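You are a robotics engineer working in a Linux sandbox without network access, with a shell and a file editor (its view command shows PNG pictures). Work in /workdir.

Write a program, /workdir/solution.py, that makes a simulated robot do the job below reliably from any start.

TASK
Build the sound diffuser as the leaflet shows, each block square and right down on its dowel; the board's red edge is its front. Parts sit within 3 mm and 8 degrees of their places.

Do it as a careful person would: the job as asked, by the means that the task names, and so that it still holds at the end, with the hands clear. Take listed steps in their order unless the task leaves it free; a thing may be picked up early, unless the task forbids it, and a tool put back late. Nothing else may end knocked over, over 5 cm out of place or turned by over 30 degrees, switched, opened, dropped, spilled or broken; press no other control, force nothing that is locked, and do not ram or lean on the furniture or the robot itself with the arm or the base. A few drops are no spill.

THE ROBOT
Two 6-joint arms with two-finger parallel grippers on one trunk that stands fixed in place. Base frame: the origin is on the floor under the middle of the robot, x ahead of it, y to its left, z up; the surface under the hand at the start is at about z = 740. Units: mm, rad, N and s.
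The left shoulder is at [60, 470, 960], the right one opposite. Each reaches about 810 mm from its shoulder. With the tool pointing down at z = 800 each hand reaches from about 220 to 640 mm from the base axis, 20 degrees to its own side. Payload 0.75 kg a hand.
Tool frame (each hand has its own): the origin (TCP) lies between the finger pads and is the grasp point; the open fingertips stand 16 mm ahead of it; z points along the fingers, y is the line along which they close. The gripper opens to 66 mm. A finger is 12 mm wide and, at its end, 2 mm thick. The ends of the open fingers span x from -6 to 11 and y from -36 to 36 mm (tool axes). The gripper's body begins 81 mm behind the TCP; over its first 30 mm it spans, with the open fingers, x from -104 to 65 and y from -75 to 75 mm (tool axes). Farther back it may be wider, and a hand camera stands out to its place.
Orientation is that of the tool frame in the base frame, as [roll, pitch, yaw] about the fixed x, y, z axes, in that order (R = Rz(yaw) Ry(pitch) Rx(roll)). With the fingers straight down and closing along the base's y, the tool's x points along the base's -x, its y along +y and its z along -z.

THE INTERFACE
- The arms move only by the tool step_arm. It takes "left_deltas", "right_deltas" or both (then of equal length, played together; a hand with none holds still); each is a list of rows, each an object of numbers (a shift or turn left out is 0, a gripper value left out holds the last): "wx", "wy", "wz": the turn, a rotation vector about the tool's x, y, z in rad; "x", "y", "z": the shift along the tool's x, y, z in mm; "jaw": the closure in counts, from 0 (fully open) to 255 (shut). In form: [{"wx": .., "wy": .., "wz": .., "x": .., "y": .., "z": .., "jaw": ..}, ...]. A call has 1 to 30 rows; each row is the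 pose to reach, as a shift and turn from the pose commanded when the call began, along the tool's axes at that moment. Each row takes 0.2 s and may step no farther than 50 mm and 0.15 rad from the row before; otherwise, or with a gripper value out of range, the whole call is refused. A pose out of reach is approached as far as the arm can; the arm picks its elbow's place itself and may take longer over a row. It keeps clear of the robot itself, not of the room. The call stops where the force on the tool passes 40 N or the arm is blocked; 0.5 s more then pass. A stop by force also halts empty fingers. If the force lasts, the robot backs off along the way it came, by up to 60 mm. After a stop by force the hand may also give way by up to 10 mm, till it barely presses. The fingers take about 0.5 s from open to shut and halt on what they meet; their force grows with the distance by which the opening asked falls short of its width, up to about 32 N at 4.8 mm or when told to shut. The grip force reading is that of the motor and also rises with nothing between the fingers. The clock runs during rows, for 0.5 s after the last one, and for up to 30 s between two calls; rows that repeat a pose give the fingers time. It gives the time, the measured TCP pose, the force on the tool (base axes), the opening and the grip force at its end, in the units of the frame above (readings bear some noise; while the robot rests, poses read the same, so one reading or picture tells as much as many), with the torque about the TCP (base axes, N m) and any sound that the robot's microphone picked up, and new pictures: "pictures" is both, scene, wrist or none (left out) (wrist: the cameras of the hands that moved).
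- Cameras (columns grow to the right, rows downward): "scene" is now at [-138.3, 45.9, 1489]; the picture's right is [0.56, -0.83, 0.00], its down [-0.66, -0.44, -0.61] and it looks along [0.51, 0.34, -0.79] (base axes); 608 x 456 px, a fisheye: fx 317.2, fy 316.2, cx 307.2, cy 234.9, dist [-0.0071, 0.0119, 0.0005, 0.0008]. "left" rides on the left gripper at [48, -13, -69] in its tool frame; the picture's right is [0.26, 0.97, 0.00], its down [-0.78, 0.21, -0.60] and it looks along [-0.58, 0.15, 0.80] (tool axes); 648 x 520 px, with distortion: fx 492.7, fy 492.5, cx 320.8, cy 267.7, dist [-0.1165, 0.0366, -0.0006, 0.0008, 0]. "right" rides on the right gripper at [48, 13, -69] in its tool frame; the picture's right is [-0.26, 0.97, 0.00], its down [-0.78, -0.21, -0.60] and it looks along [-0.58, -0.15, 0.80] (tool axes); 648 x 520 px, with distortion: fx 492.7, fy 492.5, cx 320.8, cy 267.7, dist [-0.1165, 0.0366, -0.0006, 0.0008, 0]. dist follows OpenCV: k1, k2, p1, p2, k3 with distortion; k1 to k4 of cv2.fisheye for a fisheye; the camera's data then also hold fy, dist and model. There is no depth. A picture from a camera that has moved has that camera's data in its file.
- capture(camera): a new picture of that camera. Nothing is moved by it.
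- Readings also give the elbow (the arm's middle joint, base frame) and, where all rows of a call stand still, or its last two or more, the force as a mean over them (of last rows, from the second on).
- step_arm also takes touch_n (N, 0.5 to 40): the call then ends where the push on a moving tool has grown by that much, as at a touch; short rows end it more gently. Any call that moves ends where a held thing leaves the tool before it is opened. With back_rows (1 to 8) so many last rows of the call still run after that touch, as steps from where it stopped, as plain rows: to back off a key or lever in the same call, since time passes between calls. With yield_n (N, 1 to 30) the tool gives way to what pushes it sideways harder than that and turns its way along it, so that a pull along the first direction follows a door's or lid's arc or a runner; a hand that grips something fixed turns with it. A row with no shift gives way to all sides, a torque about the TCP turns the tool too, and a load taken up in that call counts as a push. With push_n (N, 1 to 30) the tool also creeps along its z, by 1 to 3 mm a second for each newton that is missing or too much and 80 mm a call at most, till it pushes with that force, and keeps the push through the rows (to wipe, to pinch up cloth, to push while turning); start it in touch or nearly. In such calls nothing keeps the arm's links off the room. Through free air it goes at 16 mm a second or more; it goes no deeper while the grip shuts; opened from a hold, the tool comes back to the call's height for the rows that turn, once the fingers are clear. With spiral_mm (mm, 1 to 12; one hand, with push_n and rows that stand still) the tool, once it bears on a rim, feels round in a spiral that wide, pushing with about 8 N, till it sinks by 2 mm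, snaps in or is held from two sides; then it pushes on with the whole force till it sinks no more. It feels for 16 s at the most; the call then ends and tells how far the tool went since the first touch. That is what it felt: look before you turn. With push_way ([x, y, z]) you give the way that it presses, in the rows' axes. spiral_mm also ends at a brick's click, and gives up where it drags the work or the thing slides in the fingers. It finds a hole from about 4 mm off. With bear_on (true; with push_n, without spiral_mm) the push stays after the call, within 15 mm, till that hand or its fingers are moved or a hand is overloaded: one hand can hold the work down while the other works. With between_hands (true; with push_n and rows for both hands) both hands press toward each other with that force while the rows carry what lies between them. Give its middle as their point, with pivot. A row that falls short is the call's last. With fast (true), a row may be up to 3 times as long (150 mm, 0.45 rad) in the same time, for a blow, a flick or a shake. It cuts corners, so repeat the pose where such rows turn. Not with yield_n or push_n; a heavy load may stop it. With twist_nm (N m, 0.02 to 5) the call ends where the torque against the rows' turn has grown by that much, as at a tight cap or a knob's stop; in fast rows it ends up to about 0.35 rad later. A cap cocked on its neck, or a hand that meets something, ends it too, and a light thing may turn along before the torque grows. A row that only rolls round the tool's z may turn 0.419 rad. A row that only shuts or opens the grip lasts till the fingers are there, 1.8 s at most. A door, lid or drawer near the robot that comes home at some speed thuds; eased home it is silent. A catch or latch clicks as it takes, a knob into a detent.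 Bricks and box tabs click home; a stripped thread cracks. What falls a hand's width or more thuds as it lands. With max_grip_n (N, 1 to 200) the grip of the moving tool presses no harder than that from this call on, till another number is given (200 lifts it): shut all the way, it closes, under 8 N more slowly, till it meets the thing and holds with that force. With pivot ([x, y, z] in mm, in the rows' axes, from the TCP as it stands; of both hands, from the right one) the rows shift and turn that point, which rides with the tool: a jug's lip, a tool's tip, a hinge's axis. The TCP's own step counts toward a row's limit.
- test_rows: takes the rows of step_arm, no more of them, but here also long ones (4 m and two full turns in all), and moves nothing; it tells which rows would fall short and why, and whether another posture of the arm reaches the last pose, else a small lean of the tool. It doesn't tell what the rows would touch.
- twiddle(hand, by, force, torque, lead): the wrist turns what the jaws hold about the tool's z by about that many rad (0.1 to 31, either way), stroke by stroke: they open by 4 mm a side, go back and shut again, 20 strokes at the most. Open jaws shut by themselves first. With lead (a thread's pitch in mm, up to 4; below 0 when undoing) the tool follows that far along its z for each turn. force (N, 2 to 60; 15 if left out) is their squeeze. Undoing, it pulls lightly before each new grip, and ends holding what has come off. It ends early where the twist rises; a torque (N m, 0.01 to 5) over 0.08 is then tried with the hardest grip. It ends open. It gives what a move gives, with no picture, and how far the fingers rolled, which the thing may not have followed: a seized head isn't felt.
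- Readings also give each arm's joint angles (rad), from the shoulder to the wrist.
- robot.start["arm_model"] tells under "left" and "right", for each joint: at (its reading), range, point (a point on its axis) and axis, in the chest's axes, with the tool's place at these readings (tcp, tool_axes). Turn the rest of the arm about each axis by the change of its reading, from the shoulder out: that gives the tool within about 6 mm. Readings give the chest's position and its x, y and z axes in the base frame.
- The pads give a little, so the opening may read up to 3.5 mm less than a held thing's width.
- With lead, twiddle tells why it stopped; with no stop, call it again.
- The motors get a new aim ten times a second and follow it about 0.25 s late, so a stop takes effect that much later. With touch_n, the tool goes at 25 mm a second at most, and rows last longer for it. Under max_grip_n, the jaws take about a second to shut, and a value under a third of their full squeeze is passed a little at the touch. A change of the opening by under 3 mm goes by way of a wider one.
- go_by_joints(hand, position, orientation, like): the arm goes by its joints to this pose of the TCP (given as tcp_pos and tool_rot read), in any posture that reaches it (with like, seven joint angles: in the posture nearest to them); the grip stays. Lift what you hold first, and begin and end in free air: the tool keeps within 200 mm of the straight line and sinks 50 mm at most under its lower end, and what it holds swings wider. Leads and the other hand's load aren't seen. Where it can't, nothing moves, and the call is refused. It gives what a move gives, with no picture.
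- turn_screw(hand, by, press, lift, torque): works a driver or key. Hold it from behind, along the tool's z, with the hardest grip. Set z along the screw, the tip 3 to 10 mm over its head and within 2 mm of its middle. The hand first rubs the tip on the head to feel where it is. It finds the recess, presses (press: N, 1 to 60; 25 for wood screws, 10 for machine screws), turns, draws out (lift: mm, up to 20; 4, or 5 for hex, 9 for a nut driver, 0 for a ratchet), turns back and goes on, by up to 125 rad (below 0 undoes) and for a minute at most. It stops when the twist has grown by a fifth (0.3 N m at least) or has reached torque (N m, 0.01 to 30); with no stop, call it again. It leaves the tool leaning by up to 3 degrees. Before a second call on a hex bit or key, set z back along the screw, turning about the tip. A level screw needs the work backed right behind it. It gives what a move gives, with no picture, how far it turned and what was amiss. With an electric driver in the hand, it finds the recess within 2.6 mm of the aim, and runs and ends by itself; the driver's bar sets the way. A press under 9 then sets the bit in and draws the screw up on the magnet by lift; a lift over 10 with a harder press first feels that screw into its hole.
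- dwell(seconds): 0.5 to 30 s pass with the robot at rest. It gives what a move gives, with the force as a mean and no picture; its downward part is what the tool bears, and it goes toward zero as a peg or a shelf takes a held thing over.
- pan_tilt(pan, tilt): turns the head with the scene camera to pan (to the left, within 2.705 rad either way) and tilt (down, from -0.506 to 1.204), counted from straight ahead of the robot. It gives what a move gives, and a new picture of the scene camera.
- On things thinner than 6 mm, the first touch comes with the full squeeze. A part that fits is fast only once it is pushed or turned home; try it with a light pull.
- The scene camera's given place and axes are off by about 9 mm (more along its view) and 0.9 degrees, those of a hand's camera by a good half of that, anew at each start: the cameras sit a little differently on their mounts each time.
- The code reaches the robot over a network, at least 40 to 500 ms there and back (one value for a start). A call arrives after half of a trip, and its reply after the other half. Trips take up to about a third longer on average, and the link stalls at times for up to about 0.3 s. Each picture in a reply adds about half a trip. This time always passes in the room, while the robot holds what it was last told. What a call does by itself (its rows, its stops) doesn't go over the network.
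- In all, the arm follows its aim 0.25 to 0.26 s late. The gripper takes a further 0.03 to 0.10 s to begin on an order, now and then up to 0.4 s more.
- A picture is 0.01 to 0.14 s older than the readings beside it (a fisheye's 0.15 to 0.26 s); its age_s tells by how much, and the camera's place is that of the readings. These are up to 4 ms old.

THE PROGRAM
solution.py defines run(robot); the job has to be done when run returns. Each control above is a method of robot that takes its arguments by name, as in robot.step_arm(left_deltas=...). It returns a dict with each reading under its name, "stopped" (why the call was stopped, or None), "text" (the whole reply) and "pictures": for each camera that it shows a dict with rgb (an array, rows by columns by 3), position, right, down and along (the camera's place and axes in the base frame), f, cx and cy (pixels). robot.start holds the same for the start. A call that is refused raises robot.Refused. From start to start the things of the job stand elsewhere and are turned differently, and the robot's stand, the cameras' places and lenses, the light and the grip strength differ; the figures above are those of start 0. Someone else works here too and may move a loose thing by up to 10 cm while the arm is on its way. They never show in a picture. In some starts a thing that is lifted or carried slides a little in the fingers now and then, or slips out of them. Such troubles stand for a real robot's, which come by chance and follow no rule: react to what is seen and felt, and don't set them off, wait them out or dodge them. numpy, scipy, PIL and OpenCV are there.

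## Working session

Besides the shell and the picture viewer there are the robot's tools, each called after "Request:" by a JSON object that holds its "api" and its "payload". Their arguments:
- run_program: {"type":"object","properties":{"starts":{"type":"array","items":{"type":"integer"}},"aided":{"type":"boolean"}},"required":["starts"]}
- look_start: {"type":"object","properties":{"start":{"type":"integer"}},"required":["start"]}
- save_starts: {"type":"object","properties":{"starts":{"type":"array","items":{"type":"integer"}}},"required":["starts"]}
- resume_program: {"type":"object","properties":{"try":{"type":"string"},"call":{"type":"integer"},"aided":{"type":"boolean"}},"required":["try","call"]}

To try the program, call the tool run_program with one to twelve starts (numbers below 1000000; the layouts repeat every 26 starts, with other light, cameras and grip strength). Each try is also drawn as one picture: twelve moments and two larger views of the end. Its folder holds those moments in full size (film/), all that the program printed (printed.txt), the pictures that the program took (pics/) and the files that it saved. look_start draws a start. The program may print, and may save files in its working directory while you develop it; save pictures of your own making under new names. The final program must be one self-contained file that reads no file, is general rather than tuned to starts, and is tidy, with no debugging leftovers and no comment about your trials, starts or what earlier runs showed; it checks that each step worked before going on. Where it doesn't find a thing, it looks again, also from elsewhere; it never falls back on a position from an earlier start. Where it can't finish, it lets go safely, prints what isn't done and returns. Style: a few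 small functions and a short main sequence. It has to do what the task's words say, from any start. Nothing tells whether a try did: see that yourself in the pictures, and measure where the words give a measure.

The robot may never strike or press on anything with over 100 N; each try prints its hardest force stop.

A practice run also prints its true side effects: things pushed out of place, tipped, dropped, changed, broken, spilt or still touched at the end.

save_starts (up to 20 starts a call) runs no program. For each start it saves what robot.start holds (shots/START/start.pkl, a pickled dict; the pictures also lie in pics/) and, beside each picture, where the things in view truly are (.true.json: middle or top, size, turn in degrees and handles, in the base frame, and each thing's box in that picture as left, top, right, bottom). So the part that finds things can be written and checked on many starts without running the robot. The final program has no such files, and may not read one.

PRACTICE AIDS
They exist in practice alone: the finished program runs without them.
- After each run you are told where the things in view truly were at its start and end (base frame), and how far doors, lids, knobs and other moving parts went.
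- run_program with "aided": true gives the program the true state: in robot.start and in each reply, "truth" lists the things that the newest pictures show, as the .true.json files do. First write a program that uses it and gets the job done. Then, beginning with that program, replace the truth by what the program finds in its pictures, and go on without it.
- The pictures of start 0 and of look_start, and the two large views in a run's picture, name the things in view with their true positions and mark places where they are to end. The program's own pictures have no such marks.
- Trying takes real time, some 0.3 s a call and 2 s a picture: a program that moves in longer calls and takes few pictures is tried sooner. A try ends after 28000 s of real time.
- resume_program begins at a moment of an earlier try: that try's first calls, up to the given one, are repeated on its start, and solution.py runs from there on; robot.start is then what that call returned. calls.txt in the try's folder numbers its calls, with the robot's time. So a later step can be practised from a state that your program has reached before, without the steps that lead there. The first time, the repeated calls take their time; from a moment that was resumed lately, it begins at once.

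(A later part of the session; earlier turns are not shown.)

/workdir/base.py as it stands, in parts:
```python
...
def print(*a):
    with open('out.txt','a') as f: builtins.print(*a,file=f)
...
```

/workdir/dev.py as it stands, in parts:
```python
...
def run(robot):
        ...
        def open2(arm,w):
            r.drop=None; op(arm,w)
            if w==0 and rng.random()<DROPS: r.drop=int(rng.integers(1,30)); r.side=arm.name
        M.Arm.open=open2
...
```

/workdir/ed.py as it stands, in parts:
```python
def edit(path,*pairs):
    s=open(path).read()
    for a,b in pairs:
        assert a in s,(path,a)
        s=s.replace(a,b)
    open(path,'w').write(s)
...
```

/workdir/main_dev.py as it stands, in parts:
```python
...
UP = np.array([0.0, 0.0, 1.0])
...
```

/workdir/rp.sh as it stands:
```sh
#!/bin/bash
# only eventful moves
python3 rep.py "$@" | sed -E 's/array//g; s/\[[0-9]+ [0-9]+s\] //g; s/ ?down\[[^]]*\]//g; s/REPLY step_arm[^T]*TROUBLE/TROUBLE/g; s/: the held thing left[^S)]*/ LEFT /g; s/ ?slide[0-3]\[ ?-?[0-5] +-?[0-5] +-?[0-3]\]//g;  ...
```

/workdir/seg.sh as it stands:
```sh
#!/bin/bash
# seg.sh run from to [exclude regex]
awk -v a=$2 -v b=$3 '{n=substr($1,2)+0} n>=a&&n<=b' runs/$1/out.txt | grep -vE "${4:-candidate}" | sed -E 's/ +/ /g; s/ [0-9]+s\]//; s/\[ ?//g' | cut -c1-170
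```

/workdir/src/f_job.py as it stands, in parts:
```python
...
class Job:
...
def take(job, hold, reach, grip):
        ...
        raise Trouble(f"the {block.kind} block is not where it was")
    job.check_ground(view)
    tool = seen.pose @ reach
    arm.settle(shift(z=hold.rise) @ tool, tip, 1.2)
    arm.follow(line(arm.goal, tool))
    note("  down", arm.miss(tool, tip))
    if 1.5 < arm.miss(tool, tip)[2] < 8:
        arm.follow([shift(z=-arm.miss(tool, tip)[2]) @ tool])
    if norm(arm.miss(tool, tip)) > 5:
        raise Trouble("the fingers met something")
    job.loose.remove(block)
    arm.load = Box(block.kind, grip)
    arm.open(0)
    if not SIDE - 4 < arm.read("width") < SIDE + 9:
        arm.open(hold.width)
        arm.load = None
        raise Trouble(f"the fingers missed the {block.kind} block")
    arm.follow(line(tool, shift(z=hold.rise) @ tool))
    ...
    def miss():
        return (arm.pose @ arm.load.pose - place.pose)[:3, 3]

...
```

```bash
cd /workdir; cp -r src src_024; ./seg.sh 024_start234 276 292 | cut -c1-140| tail -9; ./seg.sh 024_start234 974 990 | cut -c1-140 | tail -8; ./seg.sh 024_start244 690 712 'settle' | cut -c1-100 | head -14;  ./seg.sh 024_start238 632 640 'settle' | cut -c1-100; grep -h "  down" runs/02[34]*/out.txt | python3 -c "
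import sys,re,numpy as np
A=np.array([[float(x) for x in re.findall(r'-?\d+\.?\d*(?:e[-+]?\d+)?',l.split('down')[1])] for l in sys.stdin]); print(len(A),np.percentile(np.hypot(A[:,0],A[:,1]),[50,90,99,100]),np.percentile(A[:,2],[0,1,10,50,90,99,100]))"
```

```text
277 board 0.93 -0.88 0.57 -0. 0.02] 353
277 seated 1.0 0.3 -0.08 0.18 0.22] 40 cream
277 MOVE cream left (array(362., -17., 753.]), 6, 3.4, 60.0), (array(494., 151., 771.]), 6, 4.4, 52.0)] True
280 pre 1.0 -0.28 -0.31 0. ]
284 hover 1.0 0.34 0.47 0.83 0.02] 73
285 settle 0.68 -0.53 3.96] -0.27 -0.27 -0.26]
286 settle -0.48 0.58 -2.56] 0.1 0.05 0.3 ]
287 down -2.46 2.5 -4.07]
287 TROUBLE the fingers met something
974 MOVE brown left (array(404., -66., 790.]), 18, 2.1, 60.0), (array(532., 156., 809.]), 18, 4.3, 60.0)] True
978 pre 1.0 -1.22 3.63 -0. ]
982 hover 1.0 -0.04 -1.48 0.37 -0. ] 43
983 settle -0.29 0.48 3.93] -0.42 -0.18 -0.32]
984 settle 0.42 -0.03 -1.66] -0.01 0.11 0.49]
985 down -0.86 0.88 -4.85]
985 TROUBLE the fingers met something
690 down -0.61 -0.91 -0.11]
694 load 0.93 37.3 -0.03 -0.7 0.33] 2
697 load 0.79 37.3 -0.13 0.32 -0. ] 2
697 board 0.98 0.28 -0.02 -0. 0.3 ] 82
701 lower 77 0.67 -1.48 4.35] 0.4 0.3 -0.5]
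703 load 0.85 37.3 0.14 -0.14 0.07] 2
704 sway 1.37 0.07 76.12] -9.7 8.6 -2.9]
705 lower 70 1.57 0.14 -0.35] 10.2 -9.9 1.1]
706 lower 63 0.8 1.24 -1.26] 10.6 -9.7 2.1]
707 lower 56 -0.36 0.8 -3.15] 10.7 -9. 0.8]
708 lower 49 -0.94 0.25 -3.67] 5. -3.9 0.8]
709 lower 42 0.18 -0.58 0.01] 3. -3.5 2.4]
710 lower 35 0.45 -0.59 1.42] 3. -1.9 1.2]
711 lower 28 2.04 -1.6 2.6 ] 1.7 -1.4 1.7]
632 load 0.76 37.2 0.56 -2.76 0.7 ] 45
635 load 0.99 37.2 0.27 -0.05 0.21] 2
635 board 0.17 0.01 -0.19 -0. -0.01] 3
640 lower 77 -0.47 -0.17 0.48] 1.5 -0.1 1.6]
337 [0.94371606 1.85873053 2.94626831 4.13917866] [-4.85   -3.5196 -1.1     0.75    3.712   5.4324  5.93  ]
```

```bash
cd /workdir && python3 - <<'E'
from ed import *
edit('src/f_job.py',("    if norm(arm.miss(tool, tip)) > 5:\n","    if norm(arm.miss(tool, tip) + 1.5 * UP) > 6.5:\n"))
edit('dev.py',("rng.integers(1,30)","rng.integers(5,35)"))
E
./mk.sh; echo 0.17 > drops.txt
```

```text
(no output)
```

Request:
{"api": "run_program", "payload": {"starts": [1040,1042,1045,1047,1052,1055,1060,1065], "aided": true}}

```text
start 1040: the program ran to its end; ended at 4872 s after 2146 calls; force stops 0; side effects: df block6 was dropped, not set down; picture: runs/025_start1040/film.png
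truly, at the start (base frame, mm): dowelled board middle [552.0, 134.0, 755.0], turned -87.0 degrees; short cream block middle [404.0, 267.0, 752.0], turned 38.0 degrees; short cream block middle [360.0, -20.0, 752.0], turned -31.0 degrees; short cream block middle [353.0, -86.0, 752.0], turned -87.0 degrees; short cream block middle [426.0, 342.0, 752.0], turned -115.0 degrees; teal block middle [475.0, 273.0, 777.0], turned -75.0 degrees; teal block middle [383.0, 84.0, 777.0], turned -94.0 degrees; orange block middle [474.0, -31.0, 765.0], turned -119.0 degrees; teal block middle [591.0, 336.0, 777.0], turned -122.0 degrees; teal block middle [540.0, 273.0, 777.0], turned -89.0 degrees; tall brown block middle [554.0, -14.0, 790.0], turned -73.0 degrees; orange block middle [437.0, -110.0, 765.0], turned -95.0 degrees; orange block middle [699.0, 374.0, 765.0], turned -132.0 degrees; tall brown block middle [683.0, 271.0, 790.0], turned 33.0 degrees; tall brown block middle [614.0, -20.0, 790.0], turned -82.0 degrees; tall brown block middle [619.0, -141.0, 790.0], turned -94.0 degrees
truly, at the end (base frame, mm): dowelled board middle [553.0, 126.0, 755.0], turned -86.0 degrees; short cream block middle [534.0, 104.0, 770.0], turned 5.0 degrees; short cream block middle [617.0, 71.0, 770.0], turned 5.0 degrees; short cream block middle [491.0, 141.0, 770.0], turned -176.0 degrees; short cream block middle [568.0, 187.0, 770.0], turned -86.0 degrees; teal block middle [571.0, 147.0, 795.0], turned -86.0 degrees; teal block middle [614.0, 110.0, 795.0], turned -86.0 degrees; orange block middle [611.0, 150.0, 783.0], turned -86.0 degrees; teal block middle [528.0, 184.0, 795.0], turned -84.0 degrees; teal block middle [537.0, 64.0, 795.0], turned -86.0 degrees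; tall brown block middle [574.0, 107.0, 808.0], turned -86.0 degrees; orange block middle [577.0, 67.0, 783.0], turned -86.0 degrees; orange block middle [494.0, 101.0, 783.0], turned -176.0 degrees; tall brown block middle [531.0, 144.0, 808.0], turned -86.0 degrees; tall brown block middle [497.0, 61.0, 808.0], turned -86.0 degrees; tall brown block middle [608.0, 190.0, 808.0], turned 4.0 degrees
Taking stock again: the cream block is not where it was.
Taking stock again: the left arm: practice drop.
Taking stock again: the board is not where it was.
Taking stock again: the left arm: practice drop.
Taking stock again: the right arm: practice drop.
Taking stock again: the left arm: practice drop.
Taking stock again: the left arm: practice drop.
Taking stock again: the left arm: practice drop.
Taking stock again: the brown block is not where it was.

start 1042: the program ran to its end; ended at 5397 s after 2333 calls; force stops 0; side effects: none; picture: runs/025_start1042/film.png
truly, at the start (base frame, mm): dowelled board middle [514.0, 138.0, 755.0], turned -4.0 degrees; short cream block middle [310.0, 285.0, 752.0], turned 58.0 degrees; short cream block middle [337.0, 73.0, 752.0], turned 127.0 degrees; short cream block middle [292.0, -39.0, 752.0], turned -1.0 degrees; short cream block middle [479.0, 347.0, 752.0], turned -84.0 degrees; teal block middle [300.0, 155.0, 777.0], turned -62.0 degrees; teal block middle [410.0, -13.0, 777.0], turned -98.0 degrees; orange block middle [416.0, -90.0, 765.0], turned -108.0 degrees; teal block middle [377.0, 279.0, 777.0], turned -89.0 degrees; teal block middle [467.0, 279.0, 777.0], turned -98.0 degrees; tall brown block middle [471.0, -11.0, 790.0], turned -107.0 degrees; orange block middle [561.0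, -124.0, 765.0], turned -88.0 degrees; orange block middle [650.0, 225.0, 765.0], turned -85.0 degrees; tall brown block middle [568.0, 293.0, 790.0], turned -91.0 degrees; tall brown block middle [643.0, -9.0, 790.0], turned -103.0 degrees; tall brown block middle [573.0, -37.0, 790.0], turned -96.0 degrees
truly, at the end (base frame, mm): dowelled board middle [515.0, 137.0, 755.0], turned -4.0 degrees; short cream block middle [491.0, 79.0, 770.0], turned 86.0 degrees; short cream block middle [579.0, 193.0, 770.0], turned 176.0 degrees; short cream block middle [534.0, 116.0, 770.0], turned 86.0 degrees; short cream block middle [457.0, 161.0, 770.0], turned -94.0 degrees; teal block middle [539.0, 195.0, 795.0], turned -4.0 degrees; teal block middle [574.0, 113.0, 795.0], turned -94.0 degrees; orange block middle [577.0, 153.0, 783.0], turned -4.0 degrees; teal block middle [454.0, 121.0, 795.0], turned -94.0 degrees; teal block middle [497.0, 159.0, 795.0], turned 176.0 degrees; tall brown block middle [571.0, 73.0, 808.0], turned -94.0 degrees; orange block middle [500.0, 198.0, 783.0], turned -4.0 degrees; orange block middle [531.0, 76.0, 783.0], turned -94.0 degrees; tall brown block middle [494.0, 119.0, 808.0], turned 86.0 degrees; tall brown block middle [537.0, 156.0, 808.0], turned -4.0 degrees; tall brown block middle [460.0, 201.0, 808.0], turned 86.0 degrees
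Taking stock again: the right arm: practice drop.
Taking stock again: the right arm: practice drop.
Taking stock again: the right arm: practice drop.
Taking stock again: the right arm: practice drop.
Taking stock again: the left arm: practice drop.
Taking stock again: the left arm: practice drop.
Taking stock again: the left arm: practice drop.
Taking stock again: the left arm: practice drop.
Taking stock again: the left arm: practice drop.
Taking stock again: the brown block stands on its head.

start 1045: the program ran to its end; ended at 5696 s after 2522 calls; force stops 0; side effects: floor lamp is still touched; df block0 is still touched; df block0 was dropped, not set down; df block9 was dropped, not set down; picture: runs/025_start1045/film.png
truly, at the start (base frame, mm): dowelled board middle [384.0, 173.0, 755.0], turned -6.0 degrees; short cream block middle [363.0, 317.0, 752.0], turned -116.0 degrees; short cream block middle [300.0, 34.0, 752.0], turned -89.0 degrees; short cream block middle [330.0, -49.0, 752.0], turned -90.0 degrees; short cream block middle [395.0, 397.0, 752.0], turned -96.0 degrees; teal block middle [433.0, 324.0, 777.0], turned -91.0 degrees; teal block middle [387.0, 33.0, 777.0], turned -96.0 degrees; orange block middle [398.0, -29.0, 765.0], turned -82.0 degrees; teal block middle [483.0, 387.0, 777.0], turned -96.0 degrees; teal block middle [614.0, 289.0, 777.0], turned -111.0 degrees; tall brown block middle [569.0, 110.0, 790.0], turned -131.0 degrees; orange block middle [515.0, -26.0, 765.0], turned -85.0 degrees; orange block middle [545.0, 351.0, 765.0], turned -86.0 degrees; tall brown block middle [540.0, 260.0, 790.0], turned -66.0 degrees; tall brown block middle [573.0, 37.0, 790.0], turned -112.0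 degrees; tall brown block middle [609.0, -130.0, 790.0], turned 142.0 degrees
truly, at the end (base frame, mm): dowelled board middle [383.0, 172.0, 755.0], turned -6.0 degrees; short cream block middle [357.0, 115.0, 770.0], turned -96.0 degrees; short cream block middle [326.0, 198.0, 770.0], turned -6.0 degrees; teal block middle [441.0, 146.0, 795.0], turned 171.0 degrees; teal block middle [410.0, 230.0, 795.0], turned -7.0 degrees; orange block middle [397.0, 111.0, 783.0], turned -6.0 degrees; teal block middle [322.0, 158.0, 795.0], turned -96.0 degrees; teal block middle [366.0, 194.0, 795.0], turned 84.0 degrees; tall brown block middle [349.0, 343.0, 910.0], turned -59.0 degrees; orange block middle [370.0, 234.0, 783.0], turned -96.0 degrees; tall brown block middle [437.0, 107.0, 808.0], turned -96.0 degrees; tall brown block middle [361.0, 154.0, 808.0], turned -6.0 degrees; tall brown block middle [405.0, 190.0, 808.0], turned -96.0 degrees; valve shield middle [310.0, -266.0, 773.0], turned 90.0 degrees; valve shield middle [310.0, -203.0, 773.0], turned 90.0 degrees; steel thumb nut middle [310.0, -325.0, 747.0], turned 90.0 degrees
ng stock again: the left arm: practice drop.
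Taking stock again: the brown block slipped out.
Taking stock again: the left arm: stopped in row 1 (right hand): the held thing left the tool; the commanded pose is now the measured one.
Taking stock again: the left arm: practice drop.
Taking stock again: the left arm: practice drop.
Taking stock again: no block for the next dowel can be reached.
Taking stock again: the brown block stands on its head.
Taking stock again: the left arm: stopped in row 5 (left hand): the arm was blocked; the commanded pose is now the measured one.
Taking stock again: the left arm: stopped in row 3 (left hand): the arm was blocked (upper arm on something outside); the commanded pose is now the measured one.
Taking stock again: the left arm: practice drop.
Taking stock again: the left arm: practice drop.
Taking stock again: the left arm: stopped in row 9 (left hand): the arm was blocked (upper arm on something outside); the commanded pose is now the measured one.
Taking stock again: the left arm: stopped in row 7 (left hand): the arm was blocked (upper arm on something outside); the commanded pose is now the measured one.
Taking stock again: the left arm: stopped in row 7 (left hand): the arm was blocked (upper arm on something outside); the commanded pose is now the measured one.
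Taking stock again: the left arm: stopped in row 7 (left hand): the arm was blocked (upper arm on something outside); the commanded pose is now the measured one.
Taking stock again: the left arm: stopped in row 6 (left hand): the arm was blocked (upper arm on something outside); the commanded pose is now the measured one.
Taking stock again: the left arm: stopped in row 7 (left hand): the arm was blocked (upper arm on something outside); the commanded pose is now the measured one.
Taking stock again: the left arm: stopped in row 7 (left hand): the arm was blocked (upper arm on something outside); the commanded pose is now the measured one.
Taking stock again: the left arm: stopped in row 7 (left hand): the arm was blocked (upper arm on something outside); the commanded pose is now the measured one.
Taking stock again: the left arm: stopped in row 7 (left hand): the arm was blocked (upper arm on something outside); the commanded pose is now the measured one.
Taking stock again: the left arm: stopped in row 7 (left hand): the arm was blocked (upper arm on something outside); the commanded pose is now the measured one.
Not done. Blocks still to be set: brown

start 1047: the program ran to its end; ended at 3022 s after 1532 calls; force stops 0; side effects: none; picture: runs/025_start1047/film.png
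truly, at the start (base frame, mm): dowelled board middle [530.0, 130.0, 755.0], turned -90.0 degrees; short cream block middle [366.0, 256.0, 752.0], turned -106.0 degrees; short cream block middle [377.0, -1.0, 752.0], turned -73.0 degrees; short cream block middle [366.0, -136.0, 752.0], turned -71.0 degrees; short cream block middle [532.0, 338.0, 752.0], turned -93.0 degrees; teal block middle [390.0, 176.0, 777.0], turned 157.0 degrees; teal block middle [469.0, -25.0, 777.0], turned -87.0 degrees; orange block middle [476.0, -94.0, 765.0], turned -89.0 degrees; teal block middle [594.0, 354.0, 777.0], turned -79.0 degrees; teal block middle [495.0, 264.0, 777.0], turned 133.0 degrees; tall brown block middle [530.0, -20.0, 790.0], turned -149.0 degrees; orange block middle [558.0, -121.0, 765.0], turned -118.0 degrees; orange block middle [652.0, 322.0, 765.0], turned -86.0 degrees; tall brown block middle [616.0, 259.0, 790.0], turned -72.0 degrees; tall brown block middle [679.0, 23.0, 790.0], turned -96.0 degrees; tall brown block middle [650.0, -115.0, 790.0], turned -114.0 degrees
truly, at the end (base frame, mm): dowelled board middle [522.0, 135.0, 755.0], turned -89.0 degrees; short cream block middle [541.0, 195.0, 770.0], turned -1.0 degrees; short cream block middle [503.0, 115.0, 770.0], turned 1.0 degrees; short cream block middle [583.0, 76.0, 770.0], turned -89.0 degrees; short cream block middle [462.0, 154.0, 770.0], turned -89.0 degrees; teal block middle [503.0, 75.0, 795.0], turned -179.0 degrees; teal block middle [542.0, 155.0, 795.0], turned 1.0 degrees; orange block middle [543.0, 75.0, 783.0], turned -89.0 degrees; teal block middle [583.0, 116.0, 795.0], turned -89.0 degrees; teal block middle [501.0, 194.0, 795.0], turned -90.0 degrees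; tall brown block middle [463.0, 74.0, 808.0], turned -89.0 degrees; orange block middle [582.0, 156.0, 783.0], turned 1.0 degrees; orange block middle [462.0, 114.0, 783.0], turned -90.0 degrees; tall brown block middle [581.0, 196.0, 808.0], turned -89.0 degrees; tall brown block middle [542.0, 115.0, 808.0], turned 1.0 degrees; tall brown block middle [502.0, 155.0, 808.0], turned 1.0 degrees
Taking stock again: the left arm: practice drop.
Taking stock again: the left arm: practice drop.
Taking stock again: the left arm: practice drop.
Taking stock again: the left arm: practice drop.
Taking stock again: the left arm: practice drop.

start 1052: the program ran to its end; ended at 551 s after 233 calls; force stops 0; side effects: df block10 is still touched; picture: runs/025_start1052/film.png
truly, at the start (base frame, mm): dowelled board middle [543.0, 118.0, 755.0], turned -88.0 degrees; short cream block middle [337.0, 204.0, 752.0], turned -30.0 degrees; short cream block middle [391.0, 79.0, 752.0], turned 104.0 degrees; short cream block middle [366.0, -51.0, 752.0], turned -121.0 degrees; short cream block middle [441.0, 332.0, 752.0], turned -69.0 degrees; teal block middle [406.0, 178.0, 777.0], turned -68.0 degrees; teal block middle [462.0, -29.0, 777.0], turned -92.0 degrees; orange block middle [480.0, -122.0, 765.0], turned -76.0 degrees; teal block middle [527.0, 337.0, 777.0], turned -85.0 degrees; teal block middle [445.0, 263.0, 777.0], turned -71.0 degrees; tall brown block middle [548.0, -26.0, 790.0], turned -67.0 degrees; orange block middle [546.0, -102.0, 765.0], turned -89.0 degrees; orange block middle [621.0, 380.0, 765.0], turned -89.0 degrees; tall brown block middle [610.0, 288.0, 790.0], turned -76.0 degrees; tall brown block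 middle [636.0, -16.0, 790.0], turned -60.0 degrees; tall brown block middle [608.0, -97.0, 790.0], turned -82.0 degrees
truly, at the end (base frame, mm): dowelled board middle [545.0, 117.0, 755.0], turned -88.0 degrees; short cream block middle [337.0, 204.0, 752.0], turned -30.0 degrees; short cream block middle [607.0, 59.0, 770.0], turned 92.0 degrees; short cream block middle [217.0, 282.0, 992.0], turned -125.0 degrees; short cream block middle [441.0, 332.0, 752.0], turned -69.0 degrees; teal block middle [406.0, 178.0, 777.0], turned -68.0 degrees; teal block middle [462.0, -29.0, 777.0], turned -92.0 degrees; orange block middle [480.0, -122.0, 765.0], turned -76.0 degrees; teal block middle [527.0, 337.0, 777.0], turned -85.0 degrees; teal block middle [445.0, 263.0, 777.0], turned -71.0 degrees; tall brown block middle [425.0, -77.0, 790.0], turned -56.0 degrees; orange block middle [546.0, -102.0, 765.0], turned -89.0 degrees; orange block middle [621.0, 380.0, 765.0], turned -89.0 degrees; tall brown block middle [610.0, 288.0, 790.0], turned -76.0 degrees; tall brown block middle [636.0, -16.0, 790.0], turned -60.0 degrees; tall brown block middle [608.0, -97.0, 790.0], turned -82.0 degrees
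Taking stock again: the cream block hangs by its edge.
Taking stock again: there is no room to put a block down.
Taking stock again: there is no room to put a block down.
Taking stock again: there is no room to put a block down.
Taking stock again: there is no room to put a block down.
Taking stock again: there is no room to put a block down.
Taking stock again: there is no room to put a block down.
Taking stock again: there is no room to put a block down.
Taking stock again: there is no room to put a block down.
Taking stock again: there is no room to put a block down.
Not done. Blocks still to be set: brown, orange, teal, cream, teal, brown, orange, teal, brown, cream, teal, cream, orange, brown

start 1055: the program ran to its end; ended at 2845 s after 1317 calls; force stops 0; side effects: none; picture: runs/025_start1055/film.png
truly, at the start (base frame, mm): dowelled board middle [454.0, 124.0, 755.0], turned -84.0 degrees; short cream block middle [287.0, 258.0, 752.0], turned 151.0 degrees; short cream block middle [304.0, 80.0, 752.0], turned -123.0 degrees; short cream block middle [303.0, 4.0, 752.0], turned -121.0 degrees; short cream block middle [433.0, 342.0, 752.0], turned -79.0 degrees; teal block middle [291.0, 153.0, 777.0], turned -20.0 degrees; teal block middle [392.0, -13.0, 777.0], turned -87.0 degrees; orange block middle [417.0, -78.0, 765.0], turned -83.0 degrees; teal block middle [550.0, 374.0, 777.0], turned -91.0 degrees; teal block middle [422.0, 275.0, 777.0], turned -116.0 degrees; tall brown block middle [489.0, -32.0, 790.0], turned -88.0 degrees; orange block middle [484.0, -127.0, 765.0], turned -93.0 degrees; orange block middle [621.0, 361.0, 765.0], turned 42.0 degrees; tall brown block middle [560.0, 292.0, 790.0],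 turned -8.0 degrees; tall brown block middle [607.0, -23.0, 790.0], turned -94.0 degrees; tall brown block middle [595.0, -99.0, 790.0], turned -94.0 degrees
truly, at the end (base frame, mm): dowelled board middle [450.0, 125.0, 755.0], turned -84.0 degrees; short cream block middle [432.0, 103.0, 770.0], turned 96.0 degrees; short cream block middle [464.0, 187.0, 770.0], turned 6.0 degrees; short cream block middle [516.0, 71.0, 770.0], turned -174.0 degrees; short cream block middle [388.0, 138.0, 770.0], turned 96.0 degrees; teal block middle [436.0, 63.0, 795.0], turned 6.0 degrees; teal block middle [512.0, 111.0, 795.0], turned -84.0 degrees; orange block middle [392.0, 99.0, 783.0], turned -174.0 degrees; teal block middle [424.0, 183.0, 795.0], turned -84.0 degrees; teal block middle [468.0, 147.0, 795.0], turned 6.0 degrees; tall brown block middle [397.0, 59.0, 808.0], turned 6.0 degrees; orange block middle [508.0, 151.0, 783.0], turned -84.0 degrees; orange block middle [476.0, 67.0, 783.0], turned -84.0 degrees; tall brown block middle [472.0, 107.0, 808.0], turned -84.0 degrees; tall brown block middle [428.0, 143.0, 808.0], turned -84.0 degrees; tall brown block middle [504.0, 191.0, 808.0], turned 6.0 degrees
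Taking stock again: the cream block is not where it was.
Taking stock again: the left arm: practice drop.
Taking stock again: the left arm: practice drop.
Taking stock again: the cream block has shifted too far in the fingers.

start 1060: the program ran to its end; ended at 2047 s after 1081 calls; force stops 0; side effects: none; picture: runs/025_start1060/film.png
truly, at the start (base frame, mm): dowelled board middle [530.0, 130.0, 755.0], turned -90.0 degrees; short cream block middle [350.0, 265.0, 752.0], turned 172.0 degrees; short cream block middle [368.0, -8.0, 752.0], turned -125.0 degrees; short cream block middle [352.0, -86.0, 752.0], turned -105.0 degrees; short cream block middle [460.0, 347.0, 752.0], turned -97.0 degrees; teal block middle [396.0, 168.0, 777.0], turned -128.0 degrees; teal block middle [450.0, -5.0, 777.0], turned -90.0 degrees; orange block middle [439.0, -115.0, 765.0], turned -78.0 degrees; teal block middle [432.0, 282.0, 777.0], turned -68.0 degrees; teal block middle [538.0, 282.0, 777.0], turned -82.0 degrees; tall brown block middle [520.0, -25.0, 790.0], turned -90.0 degrees; orange block middle [511.0, -120.0, 765.0], turned -92.0 degrees; orange block middle [706.0, 361.0, 765.0], turned -155.0 degrees; tall brown block middle [618.0, 270.0, 790.0], turned 69.0 degrees; tall brown block middle [654.0, -1.0, 790.0], turned -100.0 degrees; tall brown block middle [609.0, -102.0, 790.0], turned -72.0 degrees
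truly, at the end (base frame, mm): dowelled board middle [525.0, 132.0, 755.0], turned -90.0 degrees; short cream block middle [505.0, 113.0, 770.0], turned 180.0 degrees; short cream block middle [466.0, 153.0, 770.0], turned 179.0 degrees; short cream block middle [585.0, 72.0, 770.0], turned -90.0 degrees; short cream block middle [546.0, 192.0, 770.0], turned -1.0 degrees; teal block middle [505.0, 72.0, 795.0], turned -90.0 degrees; teal block middle [585.0, 112.0, 795.0], turned -1.0 degrees; orange block middle [586.0, 152.0, 783.0], turned -91.0 degrees; teal block middle [506.0, 193.0, 795.0], turned -90.0 degrees; teal block middle [545.0, 152.0, 795.0], turned -90.0 degrees; tall brown block middle [545.0, 112.0, 808.0], turned 0.0 degrees; orange block middle [465.0, 113.0, 783.0], turned 90.0 degrees; orange block middle [545.0, 72.0, 783.0], turned 180.0 degrees; tall brown block middle [585.0, 192.0, 808.0], turned 90.0 degrees; tall brown block middle [506.0, 152.0, 808.0], turned 0.0 degrees; tall brown block middle [465.0, 73.0, 808.0], turned 0.0 degrees
Taking stock again: the right arm: practice drop.
Taking stock again: the right arm: practice drop.

start 1065: the program ran to its end; ended at 3568 s after 1673 calls; force stops 0; side effects: none; picture: runs/025_start1065/film.png
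truly, at the start (base frame, mm): dowelled board middle [476.0, 137.0, 755.0], turned 86.0 degrees; short cream block middle [392.0, 289.0, 752.0], turned -119.0 degrees; short cream block middle [407.0, -11.0, 752.0], turned -113.0 degrees; short cream block middle [337.0, -59.0, 752.0], turned -78.0 degrees; short cream block middle [481.0, 344.0, 752.0], turned -93.0 degrees; teal block middle [476.0, 277.0, 777.0], turned -40.0 degrees; teal block middle [481.0, -2.0, 777.0], turned -108.0 degrees; orange block middle [448.0, -116.0, 765.0], turned -164.0 degrees; teal block middle [562.0, 342.0, 777.0], turned -85.0 degrees; teal block middle [611.0, 185.0, 777.0], turned -100.0 degrees; tall brown block middle [552.0, -19.0, 790.0], turned -106.0 degrees; orange block middle [559.0, -110.0, 765.0], turned -81.0 degrees; orange block middle [619.0, 379.0, 765.0], turned -86.0 degrees; tall brown block middle [612.0, 277.0, 790.0], turned -86.0 degrees; tall brown block middle [614.0, -16.0, 790.0], turned -81.0 degrees; tall brown block middle [614.0, -176.0, 790.0], turned -84.0 degrees
truly, at the end (base frame, mm): dowelled board middle [475.0, 138.0, 755.0], turned 86.0 degrees; short cream block middle [450.0, 79.0, 770.0], turned -93.0 degrees; short cream block middle [533.0, 114.0, 770.0], turned -94.0 degrees; short cream block middle [496.0, 156.0, 770.0], turned 86.0 degrees; short cream block middle [419.0, 202.0, 770.0], turned 176.0 degrees; teal block middle [453.0, 119.0, 795.0], turned -4.0 degrees; teal block middle [416.0, 162.0, 795.0], turned 176.0 degrees; orange block middle [536.0, 153.0, 783.0], turned -4.0 degrees; teal block middle [499.0, 196.0, 795.0], turned -4.0 degrees; teal block middle [490.0, 77.0, 795.0], turned -94.0 degrees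; tall brown block middle [493.0, 117.0, 808.0], turned -94.0 degrees; orange block middle [413.0, 122.0, 783.0], turned -4.0 degrees; orange block middle [459.0, 199.0, 783.0], turned -94.0 degrees; tall brown block middle [456.0, 159.0, 808.0], turned 86.0 degrees; tall brown block middle [539.0, 193.0, 808.0], turned 86.0 degrees; tall brown block middle [410.0, 82.0, 808.0], turned -94.0 degrees
Taking stock again: a block has been moved.
Taking stock again: the left arm: practice drop.
Taking stock again: the left arm: practice drop.
Taking stock again: the fingers met something.
Taking stock again: the left arm: practice drop.
Taking stock again: the left arm: practice drop.
```

```bash
cd /workdir; ./rp.sh 025 | sed -E 's/(TROUBLE no block for the next dowel can be reached STOCK [^T]*)(TROUBLE no block.*)/\1.../; s/\.[0-9]?,/,/g'
```

```text
025_start1040 C36(@180 hover0.0 TROUBLE the cream block is not where it was STOCK 15 0 []) C12(@423 DROP [494, 149, 825.5] STOCK 12 3 [('cream', ([519, 171, 785.]), ([0.99, 0.15, 0.  ]))]) cl6(@549 slide0[2 4 4] slide1[-1  8 -3]) C0(@607 board0.42 bmove4 TROUBLE the board is not where it was) cl0(@624 board0.27 bmove5 STOCK 12 3 []) C0(@734 DROP [496, 139, 894.2] STOCK 12 3 []) or0(@890 DROP [392, -77, 841.7] STOCK 11 4 []) B30(@1341 DROP [454, 10, 954.6] STOCK 4 11 [('brown', ([425, 103, 759.]), ([-0.38,  0.92, -0.  ]))]) bl54(@1662 DROP [420, 266, 941.3] STOCK 1 14 [('brown', ([514, 290, 759.]), ([ 0.92, -0.4 , -0.  ]))]) bl48(@1817 DROP [443, 195, 946.9] STOCK 1 14 [('brown', ([436, 238, 759.]), ([ 0.74, -0.67,  0.  ]))]) bl6(@1939 pre0.61 hover0.44 TROUBLE the brown block is not where it was STOCK 1 14 [('brown', ([437, 235, 771.]), ([ 0.69, -0.68,  0.23]))]) real 3742 cpu 348
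025_start1042 C0(@148 settle14) or6(@389 DROP [320, 0, 865.7] STOCK 10 5 []) or12(@550 DROP [449, -52, 923.1] STOCK 9 6 [('orange', ([ 277, -136,  759.]), ([-0.84, -0.54,  0.  ]))]) or0(@707 seated0.69 DROP [428, -101, 905.7] STOCK 9 6 [('orange', ([425, -91, 759.]), ([-0.98,  0.21,  0.  ]))]) br42(@1023 DROP [575, -48, 911.9] STOCK 4 11 [('brown', ([543, -77, 759.]), ([-0.76, -0.65,  0.  ]))]) B36(@1173 board0.17) B12(@1216 DROP [340, -26, 958.9] STOCK 3 12 [('brown', ([543, -77, 759.]), ([-0.76, -0.65, -0.  ]))]) B0(@1377 DROP [555, 218, 980.2] STOCK 2 13 [('brown', ([557, 331, 759.]), ([ 0.53,  0.85, -0.  ])), ('brown', ([542, -77, 759.]), ([-0.76, -0.65,) bl6(@1504 DROP [560, 328, 804.9] STOCK 2 13 [('brown', ([543, -77, 759.]), ([-0.76, -0.65,  0.  ])), ('brown', ([556, 331, 759.]), ([ 0.55,  0.83,) B6(@1810 DROP [340, -25, 958.1] STOCK 1 14 []) B6(@1927 DROP [449, 157, 982.0] STOCK 1 14 [('brown', ([357, 237, 759.]), ([-0.45,  0.89, -0.  ]))]) B6(@2118 TROUBLE the brown block stands on its head STOCK 1 14 [('brown', ([344, -18, 790.]), ([-0, -0, -1.]))]) real 3879 cpu 377
025_start1045 C0(@211 DROP [366, 316, 852.7] STOCK 13 2 []) C18(@383 DROP [353, 244, 897.2] STOCK 12 3 [('cream', ([465, 304, 759.]), ([0.32, 0.95, 0.  ]))]) T24(@837 DROP [443, 291, 940.9] STOCK 5 10 []) B12(@1033 DROP [459, 159, 982.2] STOCK 3 12 [('brown', ([529, 137, 759.]), ([-1.  ,  0.08,  0.  ]))]) B30(@1153 DROP [422, 175, 976.5] STOCK 3 12 [('brown', ([280, 343, 759.]), ([ 0.99,  0.11, -0.  ])), ('brown', ([529, 136, 759.]), ([-1.  ,  0.08,) br18(@1280 TROUBLE the brown block slipped out TROUBLE row 1 (right hand) LEFT STOCK 3 12 [('brown', ([280, 342, 759.]), ([-0.99, -0.11,  0.  ])), ('brown', ([529, 137, 759.]), ([-1.  ,  0.08,) B0(@1431 seated0.13 yaw3.1 DROP [409, 193, 938.8] STOCK 3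 10 [('brown', ([280, 343, 759.]), ([ 0.99,  0.11, -0.  ])), ('brown', ([529, 137, 759.]), ([-1.  ,  0.08,) bl54(@1564 yaw3.3 yaw3.1 DROP [429, 347, 905.4] STOCK 4 11 [('brown', ([280, 342, 759.]), ([-0.99, -0.11,  0.  ])), ('brown', ([528, 137, 759.]), ([-1.  ,  0.08, TROUBLE no block for the next dowel can be reached STOCK 3 12 [('brown', ([528, 137, 759.]), ([-1.  ,  0.08, -0.  ])), ('brown', ([280, 342, 759.]), ([-0.99, -0.11,) B0(@1901 yaw3.2 TROUBLE the brown block stands on its head STOCK 2 13 [('brown', ([344,  -8, 790.]), ([ 0,  0, -1.])), ('brown', ([280, 342, 759.]), ([ 0.99,  0.11, -0.  ) bl66(@2009 TROUBLE row 5 (left hand): the arm was blocked; the commanded pose is now the measured one) bl66(@2022 TROUBLE row 3 (left hand): the arm was blocked (upper arm on something outside); the commanded pose is now the m) bl66(@2025 yaw3.0 STOCK 2 13 [('brown', ([343,  -8, 790.]), ([-0,  0, -1.]))]) B0(@2142 yaw2.9 DROP [481, 151, 978.2] STOCK 2 13 [('brown', ([616, 129, 759.]), ([ 0.79, -0.61,  0.  ])), ('br
025_start1047 C42(@149 DROP [363, -129, 844.6] STOCK 15 0 []) C42(@270 bmove3) C0(@345 DROP [384, 242, 893.0] STOCK 13 2 []) C0(@461 bmove3) bl6(@676 DROP [559, 246, 970.5] STOCK 9 6 []) bl60(@834 DROP [359, 2, 854.2] STOCK 8 7 []) T12(@1040 DROP [547, 159, 920.5] STOCK 6 9 [('teal', ([374, 269, 759.]), ([ 0.97, -0.26, -0.  ]))]) real 2633 cpu 207
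025_start1052 C6(@218 slide0[-2 -6 -1] TROUBLE the cream block hangs by its edge) cl?(@229 TROUBLE there is no room to put a block down) cl?(@229 TROUBLE there is no room to put a block down) cl?(@229 TROUBLE there is no room to put a block down) cl?(@229 TROUBLE there is no room to put a block down) cl?(@229 TROUBLE there is no room to put a block down) cl?(@229 TROUBLE there is no room to put a block down) cl?(@229 TROUBLE there is no room to put a block down) cl?(@229 TROUBLE there is no room to put a block down) cl?(@229 TROUBLE there is no room to put a block down) cl? real 615 cpu 72
025_start1055 C6(@148 hover0.0 TROUBLE the cream block is not where it was STOCK 15 0 []) C6(@256 DROP [517, 67, 846.0] STOCK 15 0 [('cream', ([503,  86, 777.]), ([-0.08,  0.38,  0.92]))]) C6(@555 DROP [389, 133, 801.8]) cl6(@577 slide0[ 3 12 26] TROUBLE the cream block has shifted too far in the fingers) cl?(@580 STOCK 12 3 []) real 2509 cpu 205
025_start1060 br24(@153 DROP [376, 79, 867.8] STOCK 15 0 []) or6(@449 DROP [391, -76, 820.3] STOCK 10 5 []) real 1824 cpu 148
025_start1065 C6(@218 TROUBLE a block has been moved) cl6(@236 STOCK 13 2 []) tl6(@553 DROP [426, 2, 932.3] STOCK 9 6 []) T18(@814 DROP [476, -10, 889.0] STOCK 5 10 []) T12(@931 TROUBLE the fingers met something STOCK 5 10 []) B12(@1082 DROP [556, 177, 954.2] STOCK 4 11 [('brown', ([629, 281, 759.]), ([-0.22,  0.97,  0.  ]))]) B6(@1276 DROP [376, -42, 911.0] STOCK 3 12 [('brown', ([336,  34, 759.]), ([-0.54,  0.84,  0.  ])), ('brown', ([629, 281, 759.]), ([-0.23,  0.97,) bl60(@1479 sway27) real 2893 cpu 246
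```

```bash
cd /workdir && ls && wc -l src/*.py && cat mk.sh
```

```text
__pycache__
an1.py
base.py
cal1.pkl
cal1.py
cal2.py
cal3.py
cal4.py
cal5.py
calls.py
cams.pkl
col.pkl
cover.py
dev.py
drops.txt
dry.py
dry1.txt
ed.py
kin.py
lamp115.pkl
lamps.pkl
lamps.py
lamps2.pkl
lay.py
ld.py
main.py
main_dev.py
mem.txt
mem2.txt
mk.sh
mont.py
pics
reach.py
rep.py
rp.sh
runs
seg.sh
shots
sim1.txt
sim2.txt
simplan.py
solution.py
src
src_017
src_018
src_021
src_023
src_024
st1005.pkl
st119.pkl
start0
t1.py
t2.py
t3.py
t4.py
v
z_survey.py
z_survey2.py
  176 src/a_geo.py
  260 src/b_arm.py
  287 src/c_view.py
  174 src/d_find.py
  239 src/e_plan.py
  320 src/f_job.py
   51 src/z_main.py
 1507 total
#!/bin/bash
# dev build: main_dev.py keeps note()/keep() lines; main.py has them stripped
cd /workdir
cat src/*.py > main_dev.py
grep -vE '^\s*(note|keep)\(' main_dev.py > main.py
if [ "$1" = final ]; then cp main.py solution.py; else cp dev.py solution.py; fi
```

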